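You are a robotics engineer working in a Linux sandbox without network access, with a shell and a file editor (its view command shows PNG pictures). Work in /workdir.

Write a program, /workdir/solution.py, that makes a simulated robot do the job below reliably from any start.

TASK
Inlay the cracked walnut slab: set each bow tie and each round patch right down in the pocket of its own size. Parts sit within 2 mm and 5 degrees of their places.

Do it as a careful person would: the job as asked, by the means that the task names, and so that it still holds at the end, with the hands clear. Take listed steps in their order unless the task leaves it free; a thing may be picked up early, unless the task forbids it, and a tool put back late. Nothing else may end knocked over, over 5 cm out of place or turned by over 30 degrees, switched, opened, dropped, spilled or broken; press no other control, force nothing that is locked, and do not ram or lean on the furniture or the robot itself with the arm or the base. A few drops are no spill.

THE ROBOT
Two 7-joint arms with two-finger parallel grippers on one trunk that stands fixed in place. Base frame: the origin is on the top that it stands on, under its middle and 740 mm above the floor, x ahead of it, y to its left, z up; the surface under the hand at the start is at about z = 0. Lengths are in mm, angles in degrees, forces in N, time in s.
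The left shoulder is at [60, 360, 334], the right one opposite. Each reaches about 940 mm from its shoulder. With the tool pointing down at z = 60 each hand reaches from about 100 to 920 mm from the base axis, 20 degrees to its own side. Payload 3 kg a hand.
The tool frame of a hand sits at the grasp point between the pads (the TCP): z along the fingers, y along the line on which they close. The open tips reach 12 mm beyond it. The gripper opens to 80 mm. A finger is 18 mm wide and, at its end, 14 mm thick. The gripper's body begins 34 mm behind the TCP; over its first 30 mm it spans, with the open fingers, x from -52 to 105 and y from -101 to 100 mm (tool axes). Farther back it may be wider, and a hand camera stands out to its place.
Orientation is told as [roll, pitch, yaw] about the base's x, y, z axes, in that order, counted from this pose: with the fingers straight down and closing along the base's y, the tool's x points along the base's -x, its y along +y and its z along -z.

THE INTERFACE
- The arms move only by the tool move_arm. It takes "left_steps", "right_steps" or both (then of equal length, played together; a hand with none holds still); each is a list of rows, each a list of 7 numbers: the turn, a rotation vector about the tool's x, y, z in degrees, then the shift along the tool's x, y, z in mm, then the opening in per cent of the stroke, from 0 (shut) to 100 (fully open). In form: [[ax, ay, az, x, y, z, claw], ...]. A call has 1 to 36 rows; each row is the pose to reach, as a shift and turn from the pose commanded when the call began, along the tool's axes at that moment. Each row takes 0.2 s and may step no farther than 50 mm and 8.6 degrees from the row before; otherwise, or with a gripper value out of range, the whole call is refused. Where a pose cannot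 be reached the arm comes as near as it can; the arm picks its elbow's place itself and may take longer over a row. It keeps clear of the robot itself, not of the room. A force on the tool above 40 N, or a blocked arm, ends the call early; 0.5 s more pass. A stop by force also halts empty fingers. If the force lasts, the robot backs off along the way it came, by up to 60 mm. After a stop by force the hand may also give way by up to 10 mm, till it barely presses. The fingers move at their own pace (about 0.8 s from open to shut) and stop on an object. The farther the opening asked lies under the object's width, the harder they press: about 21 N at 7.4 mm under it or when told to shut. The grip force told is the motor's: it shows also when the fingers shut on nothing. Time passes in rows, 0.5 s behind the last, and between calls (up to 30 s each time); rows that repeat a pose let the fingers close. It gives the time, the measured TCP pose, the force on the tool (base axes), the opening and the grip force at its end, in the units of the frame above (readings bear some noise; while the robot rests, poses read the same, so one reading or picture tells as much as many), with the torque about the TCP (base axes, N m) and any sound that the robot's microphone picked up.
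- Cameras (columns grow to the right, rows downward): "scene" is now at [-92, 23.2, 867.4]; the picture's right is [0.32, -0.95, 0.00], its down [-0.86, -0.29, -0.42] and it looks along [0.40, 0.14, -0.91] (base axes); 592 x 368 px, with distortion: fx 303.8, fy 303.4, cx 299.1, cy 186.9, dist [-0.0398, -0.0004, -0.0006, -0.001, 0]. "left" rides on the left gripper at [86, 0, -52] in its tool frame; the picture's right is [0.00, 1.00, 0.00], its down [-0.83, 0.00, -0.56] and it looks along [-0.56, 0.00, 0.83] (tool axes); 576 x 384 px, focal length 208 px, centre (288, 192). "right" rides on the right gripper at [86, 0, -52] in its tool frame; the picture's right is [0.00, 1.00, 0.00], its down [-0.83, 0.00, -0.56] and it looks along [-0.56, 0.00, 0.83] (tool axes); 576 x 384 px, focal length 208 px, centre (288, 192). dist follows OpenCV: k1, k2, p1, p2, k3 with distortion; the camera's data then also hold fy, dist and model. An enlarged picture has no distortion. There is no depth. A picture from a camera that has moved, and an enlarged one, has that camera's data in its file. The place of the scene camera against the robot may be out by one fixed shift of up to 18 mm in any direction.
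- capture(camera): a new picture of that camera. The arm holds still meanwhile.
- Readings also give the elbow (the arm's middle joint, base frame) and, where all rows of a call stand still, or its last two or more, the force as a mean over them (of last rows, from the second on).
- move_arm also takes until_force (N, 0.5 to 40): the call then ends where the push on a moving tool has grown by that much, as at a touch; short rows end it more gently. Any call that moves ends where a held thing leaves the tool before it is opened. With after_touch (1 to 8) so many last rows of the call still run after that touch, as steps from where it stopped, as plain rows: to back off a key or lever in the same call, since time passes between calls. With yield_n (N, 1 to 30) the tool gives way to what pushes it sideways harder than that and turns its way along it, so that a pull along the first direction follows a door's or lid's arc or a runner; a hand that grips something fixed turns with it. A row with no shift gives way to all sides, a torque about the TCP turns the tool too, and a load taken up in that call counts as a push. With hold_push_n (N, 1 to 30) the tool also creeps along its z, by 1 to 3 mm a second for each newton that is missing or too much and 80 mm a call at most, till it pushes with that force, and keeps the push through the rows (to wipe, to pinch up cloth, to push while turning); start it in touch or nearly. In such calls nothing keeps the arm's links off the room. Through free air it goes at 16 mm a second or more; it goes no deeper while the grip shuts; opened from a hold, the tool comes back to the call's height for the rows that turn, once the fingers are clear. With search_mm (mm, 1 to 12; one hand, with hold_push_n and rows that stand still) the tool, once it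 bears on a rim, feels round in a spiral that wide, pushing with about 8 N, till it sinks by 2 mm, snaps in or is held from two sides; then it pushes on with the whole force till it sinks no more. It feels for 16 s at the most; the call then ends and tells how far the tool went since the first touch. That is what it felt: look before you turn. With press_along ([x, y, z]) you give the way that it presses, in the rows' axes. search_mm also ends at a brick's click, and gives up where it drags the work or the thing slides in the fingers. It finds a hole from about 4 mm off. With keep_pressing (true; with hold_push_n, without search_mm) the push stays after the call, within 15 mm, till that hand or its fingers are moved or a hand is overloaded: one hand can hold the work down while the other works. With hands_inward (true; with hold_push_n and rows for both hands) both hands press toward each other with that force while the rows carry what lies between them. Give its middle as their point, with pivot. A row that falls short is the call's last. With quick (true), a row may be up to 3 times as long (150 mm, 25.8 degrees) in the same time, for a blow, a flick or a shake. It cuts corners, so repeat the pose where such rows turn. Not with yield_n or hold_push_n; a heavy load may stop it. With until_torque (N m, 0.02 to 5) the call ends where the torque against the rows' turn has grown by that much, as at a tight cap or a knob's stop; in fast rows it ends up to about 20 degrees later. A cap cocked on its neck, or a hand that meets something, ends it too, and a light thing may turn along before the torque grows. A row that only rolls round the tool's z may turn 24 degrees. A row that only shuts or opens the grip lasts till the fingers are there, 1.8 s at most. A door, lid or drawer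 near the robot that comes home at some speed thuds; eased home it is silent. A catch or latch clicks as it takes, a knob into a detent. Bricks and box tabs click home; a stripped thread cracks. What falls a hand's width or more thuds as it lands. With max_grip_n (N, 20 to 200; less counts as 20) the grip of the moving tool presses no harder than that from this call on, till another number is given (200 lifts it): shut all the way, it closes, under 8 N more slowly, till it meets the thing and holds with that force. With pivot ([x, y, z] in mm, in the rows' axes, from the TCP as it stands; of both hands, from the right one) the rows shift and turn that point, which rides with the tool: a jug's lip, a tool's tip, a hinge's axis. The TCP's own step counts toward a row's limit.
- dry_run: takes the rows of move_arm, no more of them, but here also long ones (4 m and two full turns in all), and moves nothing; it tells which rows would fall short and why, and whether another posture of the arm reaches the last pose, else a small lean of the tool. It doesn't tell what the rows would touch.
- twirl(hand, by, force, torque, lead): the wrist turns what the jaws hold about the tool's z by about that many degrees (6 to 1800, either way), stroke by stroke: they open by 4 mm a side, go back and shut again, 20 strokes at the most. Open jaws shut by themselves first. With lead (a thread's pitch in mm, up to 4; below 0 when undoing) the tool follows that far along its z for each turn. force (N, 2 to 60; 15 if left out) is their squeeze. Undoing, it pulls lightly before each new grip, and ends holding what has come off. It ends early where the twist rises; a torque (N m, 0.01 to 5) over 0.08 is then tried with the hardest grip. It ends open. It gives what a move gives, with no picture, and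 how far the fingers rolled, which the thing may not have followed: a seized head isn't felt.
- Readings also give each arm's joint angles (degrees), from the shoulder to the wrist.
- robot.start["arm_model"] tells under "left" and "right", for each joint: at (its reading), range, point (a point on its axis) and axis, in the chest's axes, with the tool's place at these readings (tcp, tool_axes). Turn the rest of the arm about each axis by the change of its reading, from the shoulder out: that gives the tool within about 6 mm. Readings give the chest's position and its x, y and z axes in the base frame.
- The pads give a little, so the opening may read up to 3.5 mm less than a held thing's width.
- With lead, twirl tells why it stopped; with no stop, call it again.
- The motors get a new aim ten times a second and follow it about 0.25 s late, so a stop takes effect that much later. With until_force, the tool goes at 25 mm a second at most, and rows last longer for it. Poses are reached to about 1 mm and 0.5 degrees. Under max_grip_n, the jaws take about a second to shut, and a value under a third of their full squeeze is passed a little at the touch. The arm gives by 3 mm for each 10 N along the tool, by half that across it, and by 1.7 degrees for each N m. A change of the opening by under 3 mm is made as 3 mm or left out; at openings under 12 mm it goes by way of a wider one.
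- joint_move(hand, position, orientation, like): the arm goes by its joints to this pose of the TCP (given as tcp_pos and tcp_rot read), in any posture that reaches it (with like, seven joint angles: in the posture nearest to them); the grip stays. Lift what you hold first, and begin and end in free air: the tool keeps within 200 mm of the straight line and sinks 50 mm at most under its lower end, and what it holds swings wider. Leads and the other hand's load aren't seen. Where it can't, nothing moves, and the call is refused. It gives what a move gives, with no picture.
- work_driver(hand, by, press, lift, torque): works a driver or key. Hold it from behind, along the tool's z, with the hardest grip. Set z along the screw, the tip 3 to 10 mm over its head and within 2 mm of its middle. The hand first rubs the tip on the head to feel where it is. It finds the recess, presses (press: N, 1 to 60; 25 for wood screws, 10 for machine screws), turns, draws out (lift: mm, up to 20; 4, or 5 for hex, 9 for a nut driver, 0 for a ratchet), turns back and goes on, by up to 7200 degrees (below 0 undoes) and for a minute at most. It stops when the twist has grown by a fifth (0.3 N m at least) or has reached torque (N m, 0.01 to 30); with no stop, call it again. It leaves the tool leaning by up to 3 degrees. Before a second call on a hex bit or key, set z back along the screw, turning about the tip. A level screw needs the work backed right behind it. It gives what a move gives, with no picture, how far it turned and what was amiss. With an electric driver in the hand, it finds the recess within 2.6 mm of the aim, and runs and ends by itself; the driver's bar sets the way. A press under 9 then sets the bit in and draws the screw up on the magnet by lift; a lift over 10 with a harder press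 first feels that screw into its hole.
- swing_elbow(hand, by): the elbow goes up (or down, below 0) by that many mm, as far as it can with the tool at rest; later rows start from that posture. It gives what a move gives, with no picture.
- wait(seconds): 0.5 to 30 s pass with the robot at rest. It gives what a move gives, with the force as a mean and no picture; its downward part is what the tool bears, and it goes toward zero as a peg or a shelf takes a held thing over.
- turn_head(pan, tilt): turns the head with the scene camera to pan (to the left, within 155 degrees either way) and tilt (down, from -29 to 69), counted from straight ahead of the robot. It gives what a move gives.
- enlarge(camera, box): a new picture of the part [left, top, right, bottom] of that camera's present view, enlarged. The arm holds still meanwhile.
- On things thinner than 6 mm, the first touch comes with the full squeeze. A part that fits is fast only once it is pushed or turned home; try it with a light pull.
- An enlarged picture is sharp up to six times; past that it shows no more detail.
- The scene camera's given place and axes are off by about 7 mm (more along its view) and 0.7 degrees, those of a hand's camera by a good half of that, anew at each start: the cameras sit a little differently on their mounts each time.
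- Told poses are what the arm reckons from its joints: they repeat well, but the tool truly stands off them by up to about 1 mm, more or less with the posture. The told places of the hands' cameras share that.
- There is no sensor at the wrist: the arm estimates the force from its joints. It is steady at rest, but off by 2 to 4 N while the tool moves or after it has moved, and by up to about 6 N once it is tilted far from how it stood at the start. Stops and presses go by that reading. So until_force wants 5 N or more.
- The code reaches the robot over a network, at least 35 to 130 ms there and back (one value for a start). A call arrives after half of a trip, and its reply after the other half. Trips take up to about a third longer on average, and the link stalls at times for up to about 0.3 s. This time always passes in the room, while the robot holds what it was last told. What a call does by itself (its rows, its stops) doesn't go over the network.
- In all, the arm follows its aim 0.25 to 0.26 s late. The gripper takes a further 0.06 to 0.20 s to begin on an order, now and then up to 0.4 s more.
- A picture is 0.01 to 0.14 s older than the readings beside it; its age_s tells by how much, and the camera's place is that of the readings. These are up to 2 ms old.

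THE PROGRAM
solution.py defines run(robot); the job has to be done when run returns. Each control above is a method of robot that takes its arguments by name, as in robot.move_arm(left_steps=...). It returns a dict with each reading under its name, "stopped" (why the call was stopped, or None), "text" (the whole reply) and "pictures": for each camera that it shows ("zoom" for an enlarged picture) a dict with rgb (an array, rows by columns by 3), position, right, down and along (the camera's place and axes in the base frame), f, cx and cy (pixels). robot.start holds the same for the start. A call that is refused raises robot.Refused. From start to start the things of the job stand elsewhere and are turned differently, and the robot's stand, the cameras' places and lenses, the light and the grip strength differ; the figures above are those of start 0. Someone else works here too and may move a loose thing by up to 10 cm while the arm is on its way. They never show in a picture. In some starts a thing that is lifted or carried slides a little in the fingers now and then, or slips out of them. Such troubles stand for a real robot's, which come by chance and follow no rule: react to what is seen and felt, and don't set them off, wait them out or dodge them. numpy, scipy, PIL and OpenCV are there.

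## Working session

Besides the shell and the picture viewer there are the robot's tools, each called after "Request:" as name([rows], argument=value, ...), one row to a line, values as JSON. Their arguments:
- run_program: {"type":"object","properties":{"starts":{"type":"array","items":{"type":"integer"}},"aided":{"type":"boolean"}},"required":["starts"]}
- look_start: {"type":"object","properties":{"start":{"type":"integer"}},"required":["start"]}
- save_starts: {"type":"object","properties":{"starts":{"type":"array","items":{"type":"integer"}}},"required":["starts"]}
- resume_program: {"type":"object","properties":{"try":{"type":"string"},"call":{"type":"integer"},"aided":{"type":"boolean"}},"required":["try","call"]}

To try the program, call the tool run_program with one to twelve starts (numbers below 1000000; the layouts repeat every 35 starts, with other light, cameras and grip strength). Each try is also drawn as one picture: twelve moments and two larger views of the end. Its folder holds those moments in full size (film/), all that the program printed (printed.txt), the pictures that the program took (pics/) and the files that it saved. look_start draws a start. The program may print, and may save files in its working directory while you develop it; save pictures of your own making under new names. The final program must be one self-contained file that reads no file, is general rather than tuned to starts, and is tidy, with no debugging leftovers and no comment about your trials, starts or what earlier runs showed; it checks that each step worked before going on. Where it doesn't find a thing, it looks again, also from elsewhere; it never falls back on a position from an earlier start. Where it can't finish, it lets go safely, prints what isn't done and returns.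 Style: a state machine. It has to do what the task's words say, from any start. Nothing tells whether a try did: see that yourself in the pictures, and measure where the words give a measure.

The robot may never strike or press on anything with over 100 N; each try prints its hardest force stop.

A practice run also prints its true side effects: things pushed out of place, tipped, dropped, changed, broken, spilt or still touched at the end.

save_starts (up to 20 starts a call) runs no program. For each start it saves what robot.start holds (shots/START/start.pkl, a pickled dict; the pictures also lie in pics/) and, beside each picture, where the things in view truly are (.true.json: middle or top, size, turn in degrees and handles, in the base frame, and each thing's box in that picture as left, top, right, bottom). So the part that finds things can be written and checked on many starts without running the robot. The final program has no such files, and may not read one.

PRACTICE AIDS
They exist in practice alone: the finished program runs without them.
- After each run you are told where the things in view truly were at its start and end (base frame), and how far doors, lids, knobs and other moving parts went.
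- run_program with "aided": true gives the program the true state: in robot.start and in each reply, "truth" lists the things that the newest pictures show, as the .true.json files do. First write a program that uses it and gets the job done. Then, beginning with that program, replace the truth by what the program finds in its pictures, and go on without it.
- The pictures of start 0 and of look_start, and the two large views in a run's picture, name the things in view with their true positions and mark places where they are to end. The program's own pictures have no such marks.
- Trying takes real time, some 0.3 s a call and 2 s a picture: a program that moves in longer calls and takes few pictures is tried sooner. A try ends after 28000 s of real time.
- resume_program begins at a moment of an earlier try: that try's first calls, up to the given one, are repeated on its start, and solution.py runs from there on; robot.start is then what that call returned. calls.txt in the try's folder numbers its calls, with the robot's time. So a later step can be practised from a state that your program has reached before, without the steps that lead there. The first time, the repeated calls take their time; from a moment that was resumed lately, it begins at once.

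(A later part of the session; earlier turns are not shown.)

```bash
cd /workdir; cat src/a_head.py src/b_vision.py
```

```text
"""Inlay the cracked walnut slab: seat every bow tie and round patch in its pocket.

Lengths are in mm, angles in degrees, forces in N.  Poses are 4 x 4 matrices in
the base frame; a part's own frame sits at its middle, with x along a bow tie.
"""
from dataclasses import dataclass
from enum import Enum, auto
from functools import lru_cache
from itertools import compress, islice, product

import cv2
import numpy as np
from scipy.ndimage import gaussian_filter1d
from scipy.optimize import least_squares, minimize
from scipy.sparse.csgraph import dijkstra
from scipy.spatial.transform import Rotation

# The kit, in the order of the leaflet: (form, length or diameter).
KIT = [("tie", 96), ("tie", 84), ("tie", 72), ("tie", 72), ("tie", 60), ("tie", 60),
       ("tie", 48), ("tie", 48), ("round", 35), ("round", 30), ("round", 25),
       ("round", 20), ("round", 20)]
KINDS = list(dict.fromkeys(KIT))
FORMS = ("tie", "round")
THICK = 21.0                     # of every part
CHAMFER = 1.0
TIE_END, TIE_WAIST = 0.38, 0.16  # widths as shares of the length
TIE_SLOPE = TIE_END - TIE_WAIST
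POCKET_PLAY = 0.15               # on each side
POCKET_DEPTH = 10.0
SLAB_TOP = 39.0
SLAB_SIZE = (470.0, 266.0)
LEAFLET_SIZE = (420.0, 193.0, 265.0)
WORK_AREA = (390.0, 630.0)       # free of furniture, beyond and to each side of the slab's middle
BENCH_SIDE = 590.0               # past this, the pale wood of the next bench may begin
SIDE = {"left": 1, "right": -1}


# ------------------------------------------------------------------ poses

def frame(position=(0, 0, 0), axes=None):
    pose = np.eye(4)
    pose[:3, 3] = position
    if axes is not None:
        pose[:3, :3] = axes
    return pose


def turn(vector):
    """The rotation matrix of a rotation vector."""
    return Rotation.from_rotvec(np.array(vector, float), degrees=True).as_matrix()


def turn_of(axes):
    """The rotation vector of a rotation matrix."""
    return Rotation.from_matrix(axes).as_rotvec(degrees=True)


def upright(position, yaw=0.0):
    return frame(position, turn([0, 0, yaw]))


def step(six):
    """The pose change of a shift and a rotation vector."""
    return frame(six[:3], turn(six[3:]))


def moved(pose, shift):
    return frame(pose[:3, 3] + shift, pose[:3, :3])


def turned(pose, centre, angle):
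    """A pose turned about the vertical through a point."""
    return upright(centre, angle) @ moved(pose, -centre)


def between(a, b, share):
    spin = turn(share * turn_of(a[:3, :3].T @ b[:3, :3]))
    return frame(a[:3, 3] + share * (b[:3, 3] - a[:3, 3]), a[:3, :3] @ spin)


def apply(pose, points):
    return np.asarray(points, float) @ pose[:3, :3].T + pose[:3, 3]


def yaw_of(pose):
    return np.degrees(np.arctan2(pose[1, 0], pose[0, 0]))


def tilt_of(pose):
    """How far the pose's z stands off the vertical, either way up."""
    return np.degrees(np.arccos(min(1.0, abs(pose[2, 2]))))


def apart(a, b):
    """The level distance between two poses."""
    return np.linalg.norm(a[:2, 3] - b[:2, 3])


def wrap(angle, period=360.0):
    return (angle + period / 2) % period - period / 2


def unit(v):
    return v / np.maximum(np.linalg.norm(v, axis=-1, keepdims=True), 1e-12)


inv = np.linalg.inv
UP = np.array([0.0, 0.0, 1.0])
FINGERS_DOWN = np.diag([-1.0, 1.0, -1.0])


def hand_pose(position, yaw=0.0, pitch=0.0, roll=0.0):
    axes = Rotation.from_euler("xyz", [roll, pitch, yaw], degrees=True).as_matrix()
    return frame(position, axes @ FINGERS_DOWN)


# ------------------------------------------------------------------ shapes

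def rim(kind, inset):
    """The outline of a kind, drawn in by an inset, as convex polygons."""
    form, size = kind
    if form == "round":
        a = np.linspace(0, 2 * np.pi, 72, endpoint=False)
        return [np.c_[np.cos(a), np.sin(a)] * (size / 2 - inset)]
    end, waist = size / 2 - inset, TIE_WAIST * size / 2 - inset * np.hypot(1, TIE_SLOPE)
    wide = waist + TIE_SLOPE * end
    half = np.array([[0, -waist], [end, -wide], [end, wide], [0, waist]])
    return [half, -half]


def layers(kind, levels):
    """Convex pieces made of outlines at (height, inset) levels."""
    rings = [[np.c_[p, np.full(len(p), z)] for p in rim(kind, inset)] for z, inset in levels]
    return [np.vstack(piece) for piece in zip(*rings)]


@lru_cache(None)
def part_shape(kind):
    h = THICK / 2
    return layers(kind, [(-h, CHAMFER), (CHAMFER - h, 0), (h - CHAMFER, 0), (h, CHAMFER)])


@lru_cache(None)
def layers_coarse(kind):
    """A part's shape with fewer corners, drawn in by the half pixel that drawing it adds."""
    pieces = layers(kind, [(z * (THICK / 2 - 0.5), 0.5) for z in (-1, 1)])
    return [piece[::3 if kind[0] == "round" else 1] for piece in pieces]


@lru_cache(None)
def pocket_shape(kind):
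    return layers(kind, [(0, -POCKET_PLAY)])


def half_size(kind):
    form, size = kind
    return np.array([size, size * TIE_END if form == "tie" else size, THICK]) / 2


def corners(half):
    return np.array([[x, y, z] for x in (-1, 1) for y in (-1, 1) for z in (-1, 1)]) * half


@dataclass(eq=False)
class Box:
    pose: np.ndarray
    half: np.ndarray

    def distance(self, points):
        out = np.abs(apply(inv(self.pose), points)) - self.half
        return np.linalg.norm(np.maximum(out, 0), axis=-1) + np.minimum(out.max(-1), 0)

    def blocks(self, eye, points):
        """Whether the box lies between an eye and each point."""
        local = inv(self.pose)
        start = apply(local, eye)
        way = apply(local, points) - start + 1e-9
        a, b = (-self.half - start) / way, (self.half - start) / way
        enter, leave = np.minimum(a, b).max(-1), np.maximum(a, b).min(-1)
        return (enter < leave) & (enter < 1) & (leave > 0)


class Drum(Box):
    """A cylinder about its own z."""

    def distance(self, points):
        x, y, z = np.moveaxis(apply(inv(self.pose), points), -1, 0)
        return super().distance(apply(self.pose, np.stack([np.hypot(x, y), 0 * y, z], -1)))


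class Bow(Box):
    """A bow tie along its own x."""

    def distance(self, points):
        x, y, _ = np.moveaxis(np.abs(apply(inv(self.pose), points)), -1, 0)
        flank = (y - TIE_WAIST * self.half[0] - TIE_SLOPE * x) / np.hypot(1, TIE_SLOPE)
        return np.maximum(super().distance(points), flank)


def hand_boxes(tool, width):
    """What hides things from a hand's own camera: its fingers and its body."""
    boxes = [Box(tool @ frame([0, 0, -64]), np.array([24, 105, 31]))]
    for s in (-1, 1):
        boxes.append(Box(tool @ frame([0, s * (width / 2 + 8), 0]), np.array([11, 9.5, 14])))
        boxes.append(Box(tool @ frame([0, s * (width / 2 + 19), -22]), np.array([13, 15, 13])))
    return boxes


# ------------------------------------------------------------------ pictures

BLEED = 0.7  # how many pixels a colour spreads past its edge


class View:
    """A picture, the pose of its camera, and the things known to stand in its way."""

    def __init__(self, picture, mount, cast, blockers):
        axes = np.stack([picture[k] for k in ("right", "down", "along")], 1)
        self.told = frame(picture["position"], Rotation.from_matrix(axes).as_matrix())
        self.pose = self.told @ mount
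        self.f = picture["f"]
        self.centre = np.array([picture["cx"], picture["cy"]]) - 0.5
        self.rgb = picture["rgb"].astype(np.float32)
        self.size = np.array(self.rgb.shape[1::-1])
        self.blockers = list(blockers)
        log = np.log(cv2.GaussianBlur(self.rgb, (0, 0), 0.8) + 4)
        self.hue = -np.diff(log, axis=-1) - np.float32(cast)  # log red/green, log green/blue
        self.light = log[..., 1]

    def balance(self):
        """Make the dark bench grey, and give the change of hue that this took."""
        cast = np.median(self.hue[self.light < np.percentile(self.light, 30)], 0)
        self.hue -= cast
        return cast

    def project(self, points, pose=None):
        local = apply(inv(self.pose if pose is None else pose), points)
        return local[..., :2] / np.maximum(local[..., 2:], 1e-3) * self.f + self.centre

    def pixels_per_mm(self, point):
        return self.f / max(apply(inv(self.pose), point)[2], 1.0)

    def sees(self, points, border=3):
        uv = self.project(points)
        seen = ((uv >= border) & (uv < self.size - border)).all(-1)
        for box in self.blockers:
            seen &= ~box.blocks(self.pose[:3, 3], points)
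        return seen

    def sample(self, image, points):
        uv = self.project(points).astype(np.float32)
        return cv2.remap(np.float32(image), uv[..., 0], uv[..., 1], cv2.INTER_LINEAR)

    def stuff(self, form):
        """How much each pixel looks like maple (for a tie) or red wood (for a round)."""
        red, yellow = self.hue[..., 0], self.hue[..., 1]
        if form == "round":
            return ramp(red - 0.5 * np.maximum(yellow, 0), 0.19, 0.27)
        maple = (ramp(yellow, 0.05, 0.11) * ramp(red, -0.07, -0.03)
                 * ramp(0.68 * yellow - red, -0.02, 0.02))
        strength = maple * yellow * np.exp(self.light)  # weak where maple only tints a shadow
        maple *= ramp(strength / (cv2.blur(strength, (7, 7)).max() + 1e-3), 0.1, 0.2)
        return np.maximum(maple, self.glare_within(maple))

    def glare_within(self, mask):
        """The over-exposed patches, whose own colour is lost, that border on a mask."""
        count, labels = cv2.connectedComponents(np.uint8(self.rgb[..., 0] > 240))
        grown = np.int32(cv2.dilate(np.float32(labels), np.ones((5, 5))))
        border = (grown * (labels == 0)).ravel()
        share = np.bincount(border, mask.ravel(), count) / (np.bincount(border, None, count) + 8)
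        return ramp(share, 0.15, 0.25)[labels] * (labels > 0)

    def walnut(self):
        red, yellow = self.hue[..., 0], self.hue[..., 1]
        return ramp(red, 0.06, 0.12) * ramp(red - 0.45 * yellow, -0.02, 0.03)

    def paper(self):
        grey = ramp(-np.abs(self.hue).max(-1), -0.25, -0.15)
        return grey * ramp(self.light - np.percentile(self.light, 15), 0.6, 0.9)


def ramp(x, low, high):
    return np.clip((x - low) / (high - low), 0, 1)


def grid(low, high, z):
    """A level grid of points, 1 mm apart, with x along its columns."""
    x, y = np.meshgrid(np.arange(low[0], high[0]), np.arange(low[1], high[1]))
    return np.stack([x, y, np.full(x.shape, z)], -1).astype(float)


def visible(view, points):
    """Which points of a grid a view shows."""
    coarse = view.sees(points[::4, ::4]).astype(np.uint8)
    return cv2.resize(coarse, points.shape[1::-1], interpolation=cv2.INTER_NEAREST) > 0


@lru_cache(None)
def stencil(kind, yaw):
    """Weights that give 1 on an outline of this kind with nothing round it."""
    half = kind[1] // 2 + 12

    def drawn(inset):
        image = np.zeros((2 * half + 1,) * 2, np.uint8)
        for polygon in rim(kind, inset):
            points = polygon @ turn([0, 0, yaw])[:2, :2].T + half
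            cv2.fillConvexPoly(image, np.int32(np.round(points * 16)), 1, shift=4)
        return image.astype(np.float32)
    inside, around = drawn(1.0), drawn(-4.0) - drawn(-1.0)
    return inside / inside.sum() - around / around.sum()


def find_outlines(plan, low, kinds, least):
    """The outlines of these kinds in a top view, best first: (kind, [x, y], yaw, score)."""
    count, _, boxes, _ = cv2.connectedComponentsWithStats(np.uint8(plan > 0.5))
    marks = np.zeros(plan.shape, np.uint8)
    for x, y, w, h, area in boxes[1:]:
        if area > 100:
            marks[max(y - 6, 0):y + h + 6, max(x - 6, 0):x + w + 6] = 1
    count, _, boxes, _ = cv2.connectedComponentsWithStats(marks)
    found = []
    for x, y, w, h, _ in boxes[1:]:
        patch = np.float32(plan[y:y + h, x:x + w])
        tries = [(k, yaw) for k in kinds if k[1] < np.hypot(w, h)
                 for yaw in (range(-90, 90, 5) if k[0] == "tie" else [0])]
        best, which = np.zeros(patch.shape, np.float32), np.zeros(patch.shape, int)
        for i, (kind, yaw) in enumerate(tries):
            score = cv2.filter2D(patch, -1, stencil(kind, yaw), borderType=cv2.BORDER_CONSTANT)
            which[score > best] = i
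            best = np.maximum(best, score)
        while best.max() > least:
            row, column = np.unravel_index(best.argmax(), best.shape)
            kind, yaw = tries[which[row, column]]
            found.append((kind, np.array(low) + [x + column, y + row], yaw, float(best.max())))
            box = corners(half_size(kind) + 6)[::2, :2] @ turn([0, 0, yaw])[:2, :2].T
            cv2.fillConvexPoly(best, cv2.convexHull(np.int32(box + [column, row])), 0)
    return sorted(found, key=lambda f: -f[3])


def silhouette(view, pieces, pose):
    """Points (in the shape's frame) round a shape's outline in a view, and outward normals."""
    hulls = []
    for piece in pieces:
        uv = view.project(apply(pose, piece))
        order = cv2.convexHull(np.float32(uv), returnPoints=False).ravel()
        order = np.append(order, order[0])
        hulls.append((piece[order], uv[order]))
    points, normals = [], []
    for i, (solid, flat) in enumerate(hulls):
        sides = np.diff(flat, axis=0)
        length = np.linalg.norm(sides, axis=1) + 1e-9
        ends = np.cumsum(length)
        stations = (np.arange(90) + 0.5) / 90 * ends[-1]
        k = np.searchsorted(ends, stations)
        share = 1 - (ends[k] - stations) / length[k]
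        point = solid[k] + share[:, None] * (solid[k + 1] - solid[k])
        uv = view.project(apply(pose, point))
        normal = unit(sides[k] @ [[0, -1], [1, 0]])
        normal *= np.sign(((uv - flat.mean(0)) * normal).sum(1))[:, None]
        for _, other in hulls[:i] + hulls[i + 1:]:
            free = [cv2.pointPolygonTest(np.float32(other), tuple(p), True) < -2 for p in uv]
            point, normal, uv = point[free], normal[free], uv[free]
        points.append(point)
        normals.append(normal)
    return np.vstack(points), np.vstack(normals)


def find_edges(view, mask, uv, normals, reach):
    """Where along each normal (pixels) a mask ends, where the picture's own edge lies next to
    that, and whether the mask clearly ends at all."""
    steps = np.arange(-reach - 6, reach + 6.1, 0.5)
    lines = np.float32(uv[:, None] + normals[:, None] * steps[:, None])

    def along(image):
        return cv2.remap(image, lines[..., 0], lines[..., 1], cv2.INTER_LINEAR,
                         borderMode=cv2.BORDER_REPLICATE)
    fall = -gaussian_filter1d(along(np.float32(mask)), 3.0, axis=1, order=1) * 7.5
    fall[:, np.abs(steps) > reach] = 0
    at = (fall * (1 - 0.4 * np.abs(steps) / reach)).argmax(1)
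    rows = np.arange(len(uv))
    rough, clear = steps[at] - BLEED, fall[rows, at] > 0.3
    change = np.linalg.norm(gaussian_filter1d(along(view.rgb), 1.6, axis=1, order=1), axis=-1)
    a, b, c = change[:, :-2], change[:, 1:-1], change[:, 2:]
    at = (b * (b >= a) * (b >= c) * np.exp(-((steps[1:-1] - rough[:, None]) / 2.1) ** 2)).argmax(1)
    a, b, c = a[rows, at], b[rows, at], c[rows, at]
    return rough, steps[at + 1] + np.clip(0.25 * (c - a) / (2 * b - a - c + 1e-6), -1, 1), clear


@dataclass
class Fit:
    pose: np.ndarray
    scale: float
    seen: float   # the share of the outline that is in view
    agree: float  # the share of that which lies on an edge


def fit_shape(view, mask, pieces, guess, slack, reach=4.0, stretch=1e-4):
    """Fit a shape's outline to the edges of a mask.

    slack holds the expected errors of the guess along and about its own axes, stretch
    that of the size; reach is how far off (mm) the edges may lie at first.
    """
    sigma = np.append(np.maximum(slack, 1e-3), stretch)
    x = np.zeros(7)
    per_mm = view.pixels_per_mm(guess[:3, 3])

    def image_of(x, points):
        return view.project(apply(guess @ step(x[:6]), points * (1 + x[6])))
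    for share in (1, 1, 0.6, 0.35, 0.2, 0, 0):
        pose = guess @ step(x[:6])
        points, normals = silhouette(view, pieces, pose)
        seen = view.sees(apply(pose, points))
        if seen.sum() < 12:
            return Fit(pose, 1.0, 0.0, 0.0)
        points, normals = points[seen], normals[seen]
        span = max(share * reach * per_mm, 0.8 * per_mm, 3.0)
        uv = image_of(x, points)
        rough, fine, clear = find_edges(view, mask, uv, normals, span)
        slope = np.stack([((image_of(x + d, points) - uv) * normals).sum(1) / 1e-3
                          for d in np.eye(7) * 1e-3], 1)
        noise = max(0.3 * share * span, 0.25 * per_mm, 0.6)
        for _ in range(6):
            gone = ((image_of(x, points) - uv) * normals).sum(1)
            finer = (share == 0) & (np.abs(fine - gone) < np.abs(rough - gone) + noise)
            miss = np.where(finer, fine, rough) - gone
            weight = clear / (1 + (miss / noise) ** 2) ** 2 / (1 + share * 3) ** 2
            normal = slope.T @ (slope * weight[:, None]) + np.diag(sigma ** -2.0)
            x = x + np.linalg.solve(normal, slope.T @ (weight * miss) - x / sigma ** 2)
    good = clear & (np.abs(miss) < max(1.1, 0.4 * per_mm))
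    return Fit(guess @ step(x[:6]), 1 + x[6], seen.mean(), good.mean())
```

```bash
cd /workdir; cat src/c_kin.py src/d_arm.py src/e_find.py
```

```text
# ------------------------------------------------------------------ arm geometry

def spins(axis, angles):
    """Rotation matrices about one axis by many angles (radians)."""
    k = np.cross(np.eye(3), axis)
    a = np.asarray(angles)[..., None, None]
    return np.eye(3) + np.sin(a) * k + (1 - np.cos(a)) * (k @ k)


def angle_about(axis, u, v):
    """The turn about an axis that brings u toward v (radians)."""
    return np.arctan2(np.cross(u, v) @ axis, (u * v).sum(-1) - (u @ axis) * (v @ axis))


def two_turns(first, second, u, v, branch):
    """Angles a, b about two square axes with spin(first, a) spin(second, b) u = v."""
    along_first, along_second = v @ first, u @ second
    rest = (u * u).sum(-1) - along_first ** 2 - along_second ** 2
    across = branch * np.sqrt(np.where(rest >= 0, rest, np.nan))
    middle = (along_first[..., None] * first + along_second[..., None] * second
              + across[..., None] * np.cross(first, second))
    return angle_about(first, middle, v), angle_about(second, u, middle)


def rotate(matrices, v):
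    return (matrices @ v[..., None])[..., 0]


POST = np.array([[0, 0, 15, 50], [0, 0, 60, 42], [35, 0, 95, 32], [-25, 0, 95, 32],
                 [-80, 0, 100, 35]] + [[17 - 0.226 * z, 0, z, 32] for z in range(130, 900, 40)])
GRIPPER = np.array([[0, y, z, 26] for y in (-78, -39, 0, 39, 78) for z in (-59, -95)]
                   + [[90, 0, -60, 22], [55, 0, -80, 14], [-38, 0, -60, 20]], float)


class Chain:
    """One arm's kinematics, and balls that cover its links."""

    def __init__(self, model, chest, tool, side):
        self.at = np.array(model["at"])
        self.low, self.high = np.array(model["range"]).T
        self.point = np.array(model["point"]) + chest
        self.axis = unit(np.array(model["axis"]))
        self.tool = tool
        self.shoulder = shoulder = self.point[0]
        elbow, wrist, flange = self.point[[3, 4, 6]]
        foot, axis, z = shoulder * [1, 1, 0], self.axis, tool[:3, 2]
        upper = unit(self.point[2] - shoulder)
        fore = axis[4] * np.sign(axis[4] @ (wrist - elbow))
        inner = -side * axis[5]
        self.base = Drum(frame(foot), np.array([102, 102, 145]))
        balls = [(0, foot + [0, 0, h], 73) for h in range(160, 300, 40)]
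        balls += [(1, shoulder + s * axis[1], 76) for s in (-78, -39, 0, 39, 78)]
        balls += [(2, shoulder + s * upper, 60) for s in (80, 150, 220)]
        balls += [(3, elbow + s * axis[3], 60) for s in (-55, 0, 55)]
        balls += [(4, wrist - s * fore, 57) for s in (340, 280, 220)]
        balls += [(5, wrist - s * fore + t * inner, r)
                  for s, t, r in ((150, 50, 42), (80, 80, 36), (0, 70, 52))]
        balls += [(6, wrist, 46)] + [(6, flange - s * z, 46) for s in (150, 107, 65)]
        balls += [(7, flange - 30 * z, 46)]
        balls += [(7, apply(tool, b[:3]), b[3]) for b in GRIPPER]
        self.link, self.centre, self.radius = (np.array(c) for c in zip(*balls))

    def carried(self, q):
        """How far each link has come from the model's posture, as rotations and shifts."""
        change = np.radians(np.atleast_2d(q) - self.at)
        rot, shift = [np.tile(np.eye(3), (len(change), 1, 1))], [np.zeros((len(change), 3))]
        for j in range(7):
            own = spins(self.axis[j], change[:, j])
            shift.append(shift[-1] + rotate(rot[-1], self.point[j] - own @ self.point[j]))
            rot.append(rot[-1] @ own)
        return np.stack(rot, 1), np.stack(shift, 1)

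    def place(self, q):
        """The balls' centres and the tool's pose in each posture."""
        rot, shift = self.carried(q)
        centres = rotate(rot[:, self.link], self.centre) + shift[:, self.link]
        tools = np.tile(np.eye(4), (len(rot), 1, 1))
        tools[:, :3, :3], tools[:, :3, 3] = rot[:, 7], shift[:, 7]
        return centres, tools @ self.tool

    def postures(self, pose, spare=2.5):
        """A fine sample of the postures that reach a pose, with room in every joint."""
        a, shoulder, elbow, wrist = self.axis, self.shoulder, self.point[3], self.point[4]
        last = np.radians(np.arange(self.low[6], self.high[6], 2.0) - self.at[6])
        last = np.tile(last, 4)
        wrist_way = np.repeat([1, 1, -1, -1], len(last) // 4)
        shoulder_way = np.repeat([1, -1, 1, -1], len(last) // 4)
        goal = pose @ inv(self.tool)
        undo = spins(a[6], -last)
        whole = goal[:3, :3] @ undo
        reach = apply(goal, undo @ (wrist - self.point[6]) + self.point[6]) - shoulder
        u, v = wrist - elbow, shoulder - elbow
        with np.errstate(invalid="ignore"):
            cosine = (u @ u + v @ v - (reach ** 2).sum(1)) / (2 * np.sqrt((u @ u) * (v @ v)))
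            inside = angle_about(a[3], u, v)
            bend = inside - np.sign(inside) * np.arccos(cosine)
        bent = spins(a[3], bend)
        back = bent.transpose(0, 2, 1) @ v - u
        q5, q6 = two_turns(a[4], a[5], -rotate(whole.transpose(0, 2, 1), reach), back, wrist_way)
        first = whole @ (bent @ spins(a[4], q5) @ spins(a[5], q6)).transpose(0, 2, 1)
        q1, q2 = two_turns(a[0], a[1], np.tile(a[2], (len(last), 1)), first @ a[2], shoulder_way)
        rest = (spins(a[0], q1) @ spins(a[1], q2)).transpose(0, 2, 1) @ first
        q3 = angle_about(a[2], np.tile(a[1], (len(last), 1)), rest @ a[1])
        q = self.at + np.degrees(np.stack([q1, q2, q3, bend, q5, q6, last], 1))
        middle = (self.low + self.high) / 2
        q = middle + wrap(q[np.isfinite(q).all(1)] - middle)
        return q[((q > self.low + spare) & (q < self.high - spare)).all(1)]

    def effort(self, q):
        """How far postures are from the easy one, with the elbow up and no joint near its end."""
        spare = np.minimum(q - self.low, self.high - q)
        return (np.abs(q[:, 2]) + 0.4 * np.abs(q[:, 4]) + np.maximum(np.abs(q[:, 4]) - 70, 0)
                + 4 * np.maximum(15 - spare, 0).sum(1) + 3 * np.maximum(55 - q[:, 3], 0))

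    def own_gap(self, centres, others):
        """The least gap between the arm and itself, the head's post or other balls."""
        def gap(mine, where, radii):
            far = np.linalg.norm(centres[:, mine, None] - where[:, None], axis=-1)
            return (far - self.radius[mine, None] - radii).min((1, 2))
        trunk, upper = self.link <= 1, self.link == 2
        return np.minimum.reduce([
            gap(self.link >= 5, centres[:, trunk], self.radius[trunk]),
            gap(self.link >= 6, centres[:, upper], self.radius[upper]),
            gap(self.link >= 2, others[None, :, :3], others[:, 3])])


# ------------------------------------------------------------------ one arm and its camera

CAMERA = frame([86, 0, -52], np.array([[0, 1, 0], [-0.829, 0, -0.559], [-0.559, 0, 0.829]]).T)
STROKE = 80.0
TWIST = 7.0  # each way, to work a round patch into its pocket


class Arm:
    """Moves one hand, keeps its readings, and takes pictures with its camera."""

    def __init__(self, robot, name):
        self.robot, self.name, self.side = robot, name, SIDE[name]
        self.read(robot.start)
        self.chain = Chain(robot.start["arm_model"][name],
                           np.array(robot.start["chest position"]), self.pose, self.side)
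        aside = self.chain.postures(hand_pose([490, self.side * 620, 430], self.side * 30))
        self.parked = aside[self.chain.effort(aside).argmin()]
        self.opening = self.width
        self.mount = np.eye(4)  # the camera's true place against its told one
        self.cast = np.zeros(2)  # the camera's colour cast
        self.lens = robot.start["pictures"][name]

    def read(self, reply):
        def own(key):
            return np.array(reply[f"{self.name}_{key}"], float)
        self.pose = hand_pose(own("tcp_pos"), *own("tcp_rot")[::-1])
        self.joints, self.width = own("joint angles"), float(own("width"))
        self.force, self.stopped = own("contact_force"), reply.get("stopped")

    def play(self, rows, **options):
        claw = float(np.clip(100 * self.opening / STROKE, 0, 100))
        steps = [[*map(float, row), claw] for row in rows]
        self.read(self.robot.move_arm(**{f"{self.name}_steps": steps}, **options))

    def row_to(self, goal):
        change = inv(self.pose) @ goal
        return np.r_[turn_of(change[:3, :3]), change[:3, 3]]

    def rows_to(self, goal, pace):
        row = self.row_to(goal)
        count = int(max(np.linalg.norm(row[:3]) / 6, np.linalg.norm(row[3:]) / pace)) + 1
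        return [row * (k + 1) / count for k in range(count)]

    def go(self, goal, pace=25.0, **options):
        """Move the tool straight to a pose, by pace mm a row.  True if nothing stopped it."""
        while True:
            rows = self.rows_to(goal, pace)
            self.play(rows[:36], **options)
            if self.stopped or len(rows) <= 36:
                return not self.stopped

    def miss(self, goal):
        """How far the tool is off a pose, as the shift of a point 40 mm from the TCP."""
        return np.linalg.norm(self.row_to(goal) * [0.7, 0.7, 0.7, 1, 1, 1])

    def push(self, force, rows=np.zeros((3, 6)), **options):
        """Press straight down with a force."""
        self.play(rows, hold_push_n=force, press_along=(-self.pose[2, :3]).tolist(), **options)

    def twist(self, force, centre):
        """Press straight down while turning to and fro about the vertical through a point."""
        angles = TWIST * np.array([0.5, 1, 0.5, 0, -0.5, -1, -0.5, 0, 0.5, 1, 0.5, 0])
        self.push(force, [self.row_to(turned(self.pose, centre, angle)) for angle in angles])

    def rest(self):
        self.read(self.robot.wait(seconds=0.6))

    def jaws(self, opening):
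        self.opening = opening
        self.play([np.zeros(6)] * 2)

    def swing(self, posture):
        """Go to a posture by the joints.  True if it got there."""
        pose = self.chain.place(posture)[1][0]
        angles = Rotation.from_matrix(pose[:3, :3] @ FINGERS_DOWN).as_euler("xyz", degrees=True)
        try:
            self.read(self.robot.joint_move(hand=self.name, position=pose[:3, 3].tolist(),
                                            orientation=angles.tolist(), like=posture.tolist()))
        except self.robot.Refused:
            self.stopped = None
            return False
        return not self.stopped

    def follow(self, route, stride):
        """Go through postures in hops of at most stride mm.  Gives the hop that failed, if any."""
        for goal in route:
            line = np.linspace(self.joints, goal, 9)
            length = np.linalg.norm(np.diff(self.chain.place(line)[1][:, :3, 3], axis=0), axis=1).sum()
            hops = int(max(length / stride, np.abs(goal - self.joints).max() / 60)) + 1
            for posture in np.linspace(self.joints, goal, hops + 1)[1:]:
                if not self.swing(posture) or np.abs(self.joints - posture).max() > 25:
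                    return posture
        return None

    def look(self, points=None, blockers=()):
        """A view from the hand's camera, enlarged to the given points if there are any."""
        if points is None:
            picture = self.robot.capture(camera=self.name)["pictures"][self.name]
        else:
            local = apply(inv(self.pose @ CAMERA @ self.mount), points)
            uv = (local[:, :2] / np.maximum(local[:, 2:], 10) * self.lens["f"]
                  + [self.lens["cx"], self.lens["cy"]])
            size = np.array(self.lens["rgb"].shape[1::-1])
            low, high = uv.min(0).clip(0, size), uv.max(0).clip(0, size)
            span = size * np.clip(((high - low) / size).max(), 1 / 6, 1)
            low = ((low + high - span) / 2).clip(0, size - span)
            box = [int(round(v)) for v in (*low, *(low + span))]
            picture = self.robot.enlarge(camera=self.name, box=box)["pictures"]["zoom"]
        return View(picture, self.mount, self.cast, [*hand_boxes(self.pose, self.width), *blockers])


# ------------------------------------------------------------------ finding things

@dataclass(eq=False)
class Part:
    kind: tuple
    pose: np.ndarray
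    examined: bool = False  # its pose comes from several views, and need not be level

    @property
    def box(self):
        return (Bow if self.kind[0] == "tie" else Drum)(self.pose, half_size(self.kind))


@dataclass(eq=False)
class Stray:
    """What may be a part, but not one that lies flat on the bench."""
    form: str
    place: np.ndarray
    size: float = np.inf  # of its area that can't be the slab's own wood


@dataclass(eq=False)
class Pocket:
    kind: tuple
    pose: np.ndarray  # at the middle of its rim
    filled: bool = False
    failures: int = 0
    presses: int = 0  # on the part that now lies in or on it

    @property
    def seat(self):
        return moved(self.pose, [0, 0, THICK / 2 - POCKET_DEPTH])


def leaflet_boxes(pose):
    """Boxes that cover a folded leaflet standing at a pose, with room to spare."""
    length, depth, height = LEAFLET_SIZE
    return [Box(pose @ frame([0, 0, (k + 0.5) * height / 5]),
                np.array([length / 2, depth / 2 * (1 - k / 5), height / 10]) + 8) for k in range(5)]


def top_view(views, mask_of, points):
    """A mask over a grid of points, as all the views that show a point agree on it."""
    plan = np.full(points.shape[:2], np.inf)
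    for view in views:
        plan = np.where(visible(view, points), np.minimum(plan, view.sample(mask_of(view), points)), plan)
    return np.where(np.isfinite(plan), plan, 0)


def find_slab(views):
    """The box of the slab, or None."""
    low = np.array([50, -650])
    plan = np.uint8(top_view(views, View.walnut, grid(low, [700, 650], SLAB_TOP)) > 0.5)
    plan = cv2.morphologyEx(plan, cv2.MORPH_CLOSE, np.ones((9, 9)))
    plan = cv2.morphologyEx(plan, cv2.MORPH_OPEN, np.ones((35, 35)))
    for outline in cv2.findContours(plan, cv2.RETR_EXTERNAL, cv2.CHAIN_APPROX_SIMPLE)[0]:
        middle, size, yaw = cv2.minAreaRect(outline)
        if np.abs(np.sort(size)[::-1] - SLAB_SIZE).max() < 45:
            pose = upright([*(low + middle), SLAB_TOP / 2], yaw + 90 * (size[0] < size[1]))
            return Box(pose, np.array([*SLAB_SIZE, SLAB_TOP]) / 2)
    return None


def find_leaflet(view, slab):
    """The pose of the leaflet, from the line where its paper meets the bench, or None."""
    x, y = slab.pose[:2, 3]
    points = grid([x + SLAB_SIZE[1] / 2, y - 480], [x + WORK_AREA[0], y + 480], 0)
    paper = cv2.morphologyEx(np.uint8(top_view([view], View.paper, points) > 0.5),
                             cv2.MORPH_OPEN, np.ones((7, 3)))
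    rows = np.flatnonzero(paper.any(1))
    front = points[rows, paper[rows].argmax(1)]
    foot, best = front[:0], 0
    for yaw in np.arange(-35, 35, 0.5):
        depth = front @ turn([0, 0, yaw])[:, 0]
        near = np.abs(depth[::8, None] - depth) < 2.5
        if near.sum(1).max(initial=0) > len(foot):
            foot, best = front[near[near.sum(1).argmax()]], yaw
    if len(foot) < 0.7 * LEAFLET_SIZE[0]:
        return None
    axes = turn([0, 0, best])
    ends = np.percentile(foot @ axes[:, 1], [0.5, 99.5])
    if abs(ends[1] - ends[0] - LEAFLET_SIZE[0]) > 25:
        return None
    return upright(axes @ [np.mean(foot @ axes[:, 0]) + LEAFLET_SIZE[1] / 2, ends.mean(), 0], best + 90)


def fit_pocket(view, kind, guess, stretch=1e-4):
    """Fit a pocket's rim to where the brightness of the wood round it falls off."""
    around = apply(guess, silhouette(view, layers(kind, [(0, -5)]), guess)[0])
    around = around[view.sees(around)]
    if not len(around):
        return Fit(guess, 1.0, 0.0, 0.0)
    brightness = np.exp(view.light - np.median(view.sample(view.light, around[None])))
    slack = [3, 3, 0.3, 0, 0, 3 if kind[0] == "tie" else 0]
    return fit_shape(view, -2 * brightness, pocket_shape(kind), guess, slack, stretch=stretch)


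def find_pockets(view, slab):
    """The empty pockets that a view shows whole."""
    outline = apply(slab.pose, corners(slab.half))
    low = np.round(outline.min(0)[:2])
    points = grid(low, outline.max(0)[:2], SLAB_TOP)
    light = np.uint8(view.sample(view.light, points) * 40)
    dark = (cv2.medianBlur(light, 81).astype(float) - light) / 40
    plan = ramp(dark, 0.2, 0.55) * visible(view, points) * (slab.distance(points - [0, 0, 20]) < -8)
    pockets = []
    for kind, place, yaw, _ in find_outlines(plan, low, KINDS, 0.5):
        fit = fit_pocket(view, kind, upright([*place, SLAB_TOP], yaw), stretch=0.04)
        if fit.seen > 0.9 and fit.agree > 0.5 and sum(p.kind == kind for p in pockets) < KIT.count(kind):
            pockets.append(Pocket(kind, fit.pose))
    return pockets


def calibrate(views, sightings, pockets):
    """The camera's mount and the pockets' places that make several views agree.

    sightings holds the pockets found in each view.  Also gives the median misfit in mm.
    """
    pairs = []
    for view, found in zip(views, sightings):
        for seen, (i, pocket) in product(found, enumerate(pockets)):
            if seen.kind == pocket.kind and apart(seen.pose, pocket.pose) < 22:
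                pairs.append((view, i, view.project(seen.pose[:3, 3])))
    start = np.array([p.pose[:3, 3] for p in pockets])

    def places(x):
        return start + np.c_[x[6:].reshape(-1, 2), np.zeros(len(start))]

    def misfit(x):
        at, mount = places(x), step(x[:6])
        return np.concatenate([(view.project(at[i], view.told @ mount) - uv) / view.pixels_per_mm(at[i])
                               for view, i, uv in pairs])
    doubt = np.r_[6, 6, 8, 0.6, 0.6, 0.6, np.full(2 * len(start), 15)] / 0.3
    x = least_squares(lambda x: np.r_[misfit(x), x / doubt], np.zeros(len(doubt)),
                      loss="soft_l1", f_scale=0.3).x
    return step(x[:6]), places(x), np.median(np.abs(misfit(x)))


def fit_part(view, part, reach=4.0):
    """Fit a part that lies still."""
    spin = 4 if part.kind[0] == "tie" else 0
    slack = [1.5, 1.5, 1.5, 2, 2, spin / 2] if part.examined else [3, 3, 0.6, 0, 0, spin]
    return fit_shape(view, view.stuff(part.kind[0]), part_shape(part.kind), part.pose, slack, reach,
                     stretch=0.004)


def find_parts(view, low, high, slab):
    """The parts that lie flat on the bench in an area."""
    foot, top = grid(low, high, 3), grid(low, high, THICK - 3)
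    shown = visible(view, top) & (slab.distance(top) > -12)
    parts = []
    for form in FORMS:
        mask, kinds = view.stuff(form), [k for k in KINDS if k[0] == form]
        plan = np.minimum(view.sample(mask, foot), view.sample(mask, top)) * shown
        for kind, place, yaw, _ in find_outlines(plan, low, kinds, 0.5):
            guess = upright([*place, THICK / 2], yaw)
            fits = {k: fit_part(view, Part(k, guess)) for k in kinds if abs(k[1] - kind[1]) <= 12}
            kind, fit = max(fits.items(), key=lambda item: item[1].agree)
            if fit.seen > 0.6 and fit.agree > 0.75:
                parts.append(Part(kind, fit.pose))
    return parts


def covered(view, parts, margin):
    """The pixels that show one of these parts, grown by a margin in mm."""
    image = np.zeros(view.light.shape, np.uint8)
    for part in parts:
        if view.pixels_per_mm(part.pose[:3, 3]) < view.f / 60:
            for piece in layers(part.kind, [(z * (THICK / 2 + margin), -margin) for z in (-1, 1)]):
                uv = view.project(apply(part.pose, piece))
                cv2.fillConvexPoly(image, cv2.convexHull(np.int32(np.round(uv))), 1)
    return image


def find_strays(view, low, high, slab, known):
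    """Where an area shows the wood of a part that is none of the known ones."""
    points = grid(low, high, THICK / 2)
    points[..., 2] += SLAB_TOP * (slab.distance(points) < 0)
    free = visible(view, points) & (view.sample(covered(view, known, 4), points) == 0)
    free &= np.abs(points[..., 1] - slab.pose[1, 3]) < BENCH_SIDE
    unlike_slab = 1 - view.sample(view.walnut(), points)
    strays = []
    for form in FORMS:
        plan = np.uint8((view.sample(view.stuff(form), points) > 0.6) & free)
        plan = cv2.morphologyEx(plan, cv2.MORPH_OPEN, np.ones((7, 7)))
        count, labels = cv2.connectedComponents(plan)
        for blob in (labels == label for label in range(1, count)):
            weight = unlike_slab[blob] + (1 if form == "round" else 0.02)
            if 170 < blob.sum() < 12000:
                strays.append(Stray(form, np.average(points[blob], 0, weight), weight.sum()))
    return strays


def settled(kind, pose):
    """A part's pose, with the axes that its symmetry leaves free pointing upward."""
    axes = pose[:3, :3]
    if kind[0] == "round" and tilt_of(pose) > 3:
        axes = axes @ turn([0, 0, np.degrees(np.arctan2(axes[2, 1], axes[2, 0]))])
    flips = [np.diag(f) for f in ((1, 1, 1), (1, -1, -1), (-1, 1, -1), (-1, -1, 1))]
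    axes = max((axes @ flip for flip in flips), key=lambda a: a[2, 2] + np.abs(a[2]) @ a[2] * 4)
    return frame(pose[:3, 3], axes)


def lying(kind, pose, floor=0.0):
    """The part as it lies on a floor, on the face that is lowest in a pose."""
    axes = settled(kind, pose)[:3, :3]
    up = axes[2].argmax()
    axes = Rotation.align_vectors([UP], [axes[:, up]])[0].as_matrix() @ axes
    return Part(kind, frame([*pose[:2, 3], floor + half_size(kind)[up]], axes),
                examined=bool(floor or up != 2))


class Shadows:
    """What several views show of one wood near a place, cast onto a level grid."""

    def __init__(self, views, form, place, floor, known):
        self.floor, self.middle = floor, np.r_[place[:2], floor + THICK / 2]
        points = grid(np.round(place[:2]) - 110, np.round(place[:2]) + 110, self.middle[2])
        self.low, self.eyes = points[0, 0, :2], [view.pose[:3, 3] for view in views]
        self.shown = np.array([visible(view, points)
                               & (view.sample(covered(view, known, 1.5), points) == 0)
                               for view in views])
        self.wood = self.shown & [view.sample(view.stuff(form), points) > 0.5 for view in views]
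        self.worth = np.float32(2.5 * self.wood - 1.5 * self.shown)[:, ::2, ::2].copy()

    def cast(self, kind, pose):
        """The outline that each view would show of a part."""
        images = np.zeros(self.wood.shape, np.uint8)
        for piece in layers_coarse(kind):
            points = np.maximum(apply(pose, piece), [-np.inf, -np.inf, self.floor])
            for image, eye in zip(images, self.eyes):
                rays = points - eye
                flat = eye[:2] + rays[:, :2] * (self.middle[2] - eye[2]) / rays[:, 2:] - self.low
                cv2.fillConvexPoly(image, cv2.convexHull(np.int32(flat * 16)), 1, shift=4)
        return images

    def slide(self, kind, axes, foot):
        """The best level shift of a part with its lowest point at a height: (score, pose)."""
        depth = -min((piece @ axes[2]).min() for piece in layers_coarse(kind))
        pose = frame([*self.middle[:2], foot + depth], axes)
        outlines = np.float32(self.cast(kind, pose)[:, 40:-40:2, 40:-40:2])
        score = sum(cv2.matchTemplate(*pair, cv2.TM_CCORR) for pair in zip(self.worth, outlines))
        row, column = np.unravel_index(score.argmax(), score.shape)
        return score.max(), moved(pose, [2 * column - 40, 2 * row - 40, 0])

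    def misfit(self, kind, pose):
        """The share by which a part's outlines and the wood in and close round them differ."""
        outlines = self.cast(kind, pose)
        near = np.array([cv2.dilate(outline, np.ones((11, 11))) for outline in outlines])
        both = np.count_nonzero(outlines & self.wood)
        either = np.count_nonzero(outlines & self.shown | near & self.wood)
        sunk = (self.floor - POCKET_DEPTH * (self.floor > 0)
                - min(apply(pose, piece)[:, 2].min() for piece in layers_coarse(kind)))
        return 1 - both / (either + 100) + 0.01 * max(sunk, 0)

    def polish(self, kind, pose, level=False):
        """The pose near a given one that fits best; with level, without a change of tilt."""
        def changed(x):
            return frame(pose[:3, 3] + x[:3], turn(x[3:]) @ pose[:3, :3])
        sizes = [2, 2, 0, 0, 0, 5] if level else [3, 3, 3, 10, 10, 10]
        options = {"initial_simplex": np.vstack([np.zeros(6), np.diag(sizes)]),
                   "xatol": 0.3, "fatol": 0.002}
        return changed(minimize(lambda x: self.misfit(kind, changed(x)), np.zeros(6),
                                method="Nelder-Mead", options=options).x)

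    def best(self, kind):
        """The part of a kind that fits best, however it lies: (misfit, part)."""
        turns = product(range(0, 180, 15), (0, -15, 15, -35, 35, -60, 60, 90),
                        (0, 90, 30, -30) if kind[0] == "tie" else (0,))
        turns = Rotation.from_euler("ZYX", list(turns), degrees=True).as_matrix()
        feet = self.floor + np.array([-6, 0, 9] if self.floor else [0])
        tries = sorted((self.slide(kind, *way) for way in product(turns, feet)), key=lambda t: -t[0])
        poses = [self.polish(kind, pose) for _, pose in tries[:8]]
        free = self.polish(kind, min(poses, key=lambda pose: self.misfit(kind, pose)))
        found = [(self.misfit(kind, free) + 0.025, Part(kind, settled(kind, free), examined=True))]
        for part in (lying(kind, pose, self.floor) for pose in poses):
            part.pose = self.polish(kind, part.pose, level=True)
            found.append((self.misfit(kind, part.pose), part))
        return min(found, key=lambda f: f[0])


def find_any_pose(views, kinds, place, slab, known):
    """The part near a place, however it lies, whose outline best matches several views; or None."""
    outside = slab.distance([*place[:2], SLAB_TOP / 2])
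    floors = [0.0] * int(outside > -19) + [SLAB_TOP] * int(outside < 25)
    shadows = [Shadows(views, kinds[0][0], place, floor, known) for floor in floors]
    misfit, part = min((s.best(kind) for s, kind in product(shadows, kinds)), key=lambda f: f[0])
    around = apply(part.pose, corners(part.box.half + 4))
    in_view = sum(view.sees(around).mean() > 0.6 for view in views)
    return part if misfit < 0.28 and in_view > 1 else None
```

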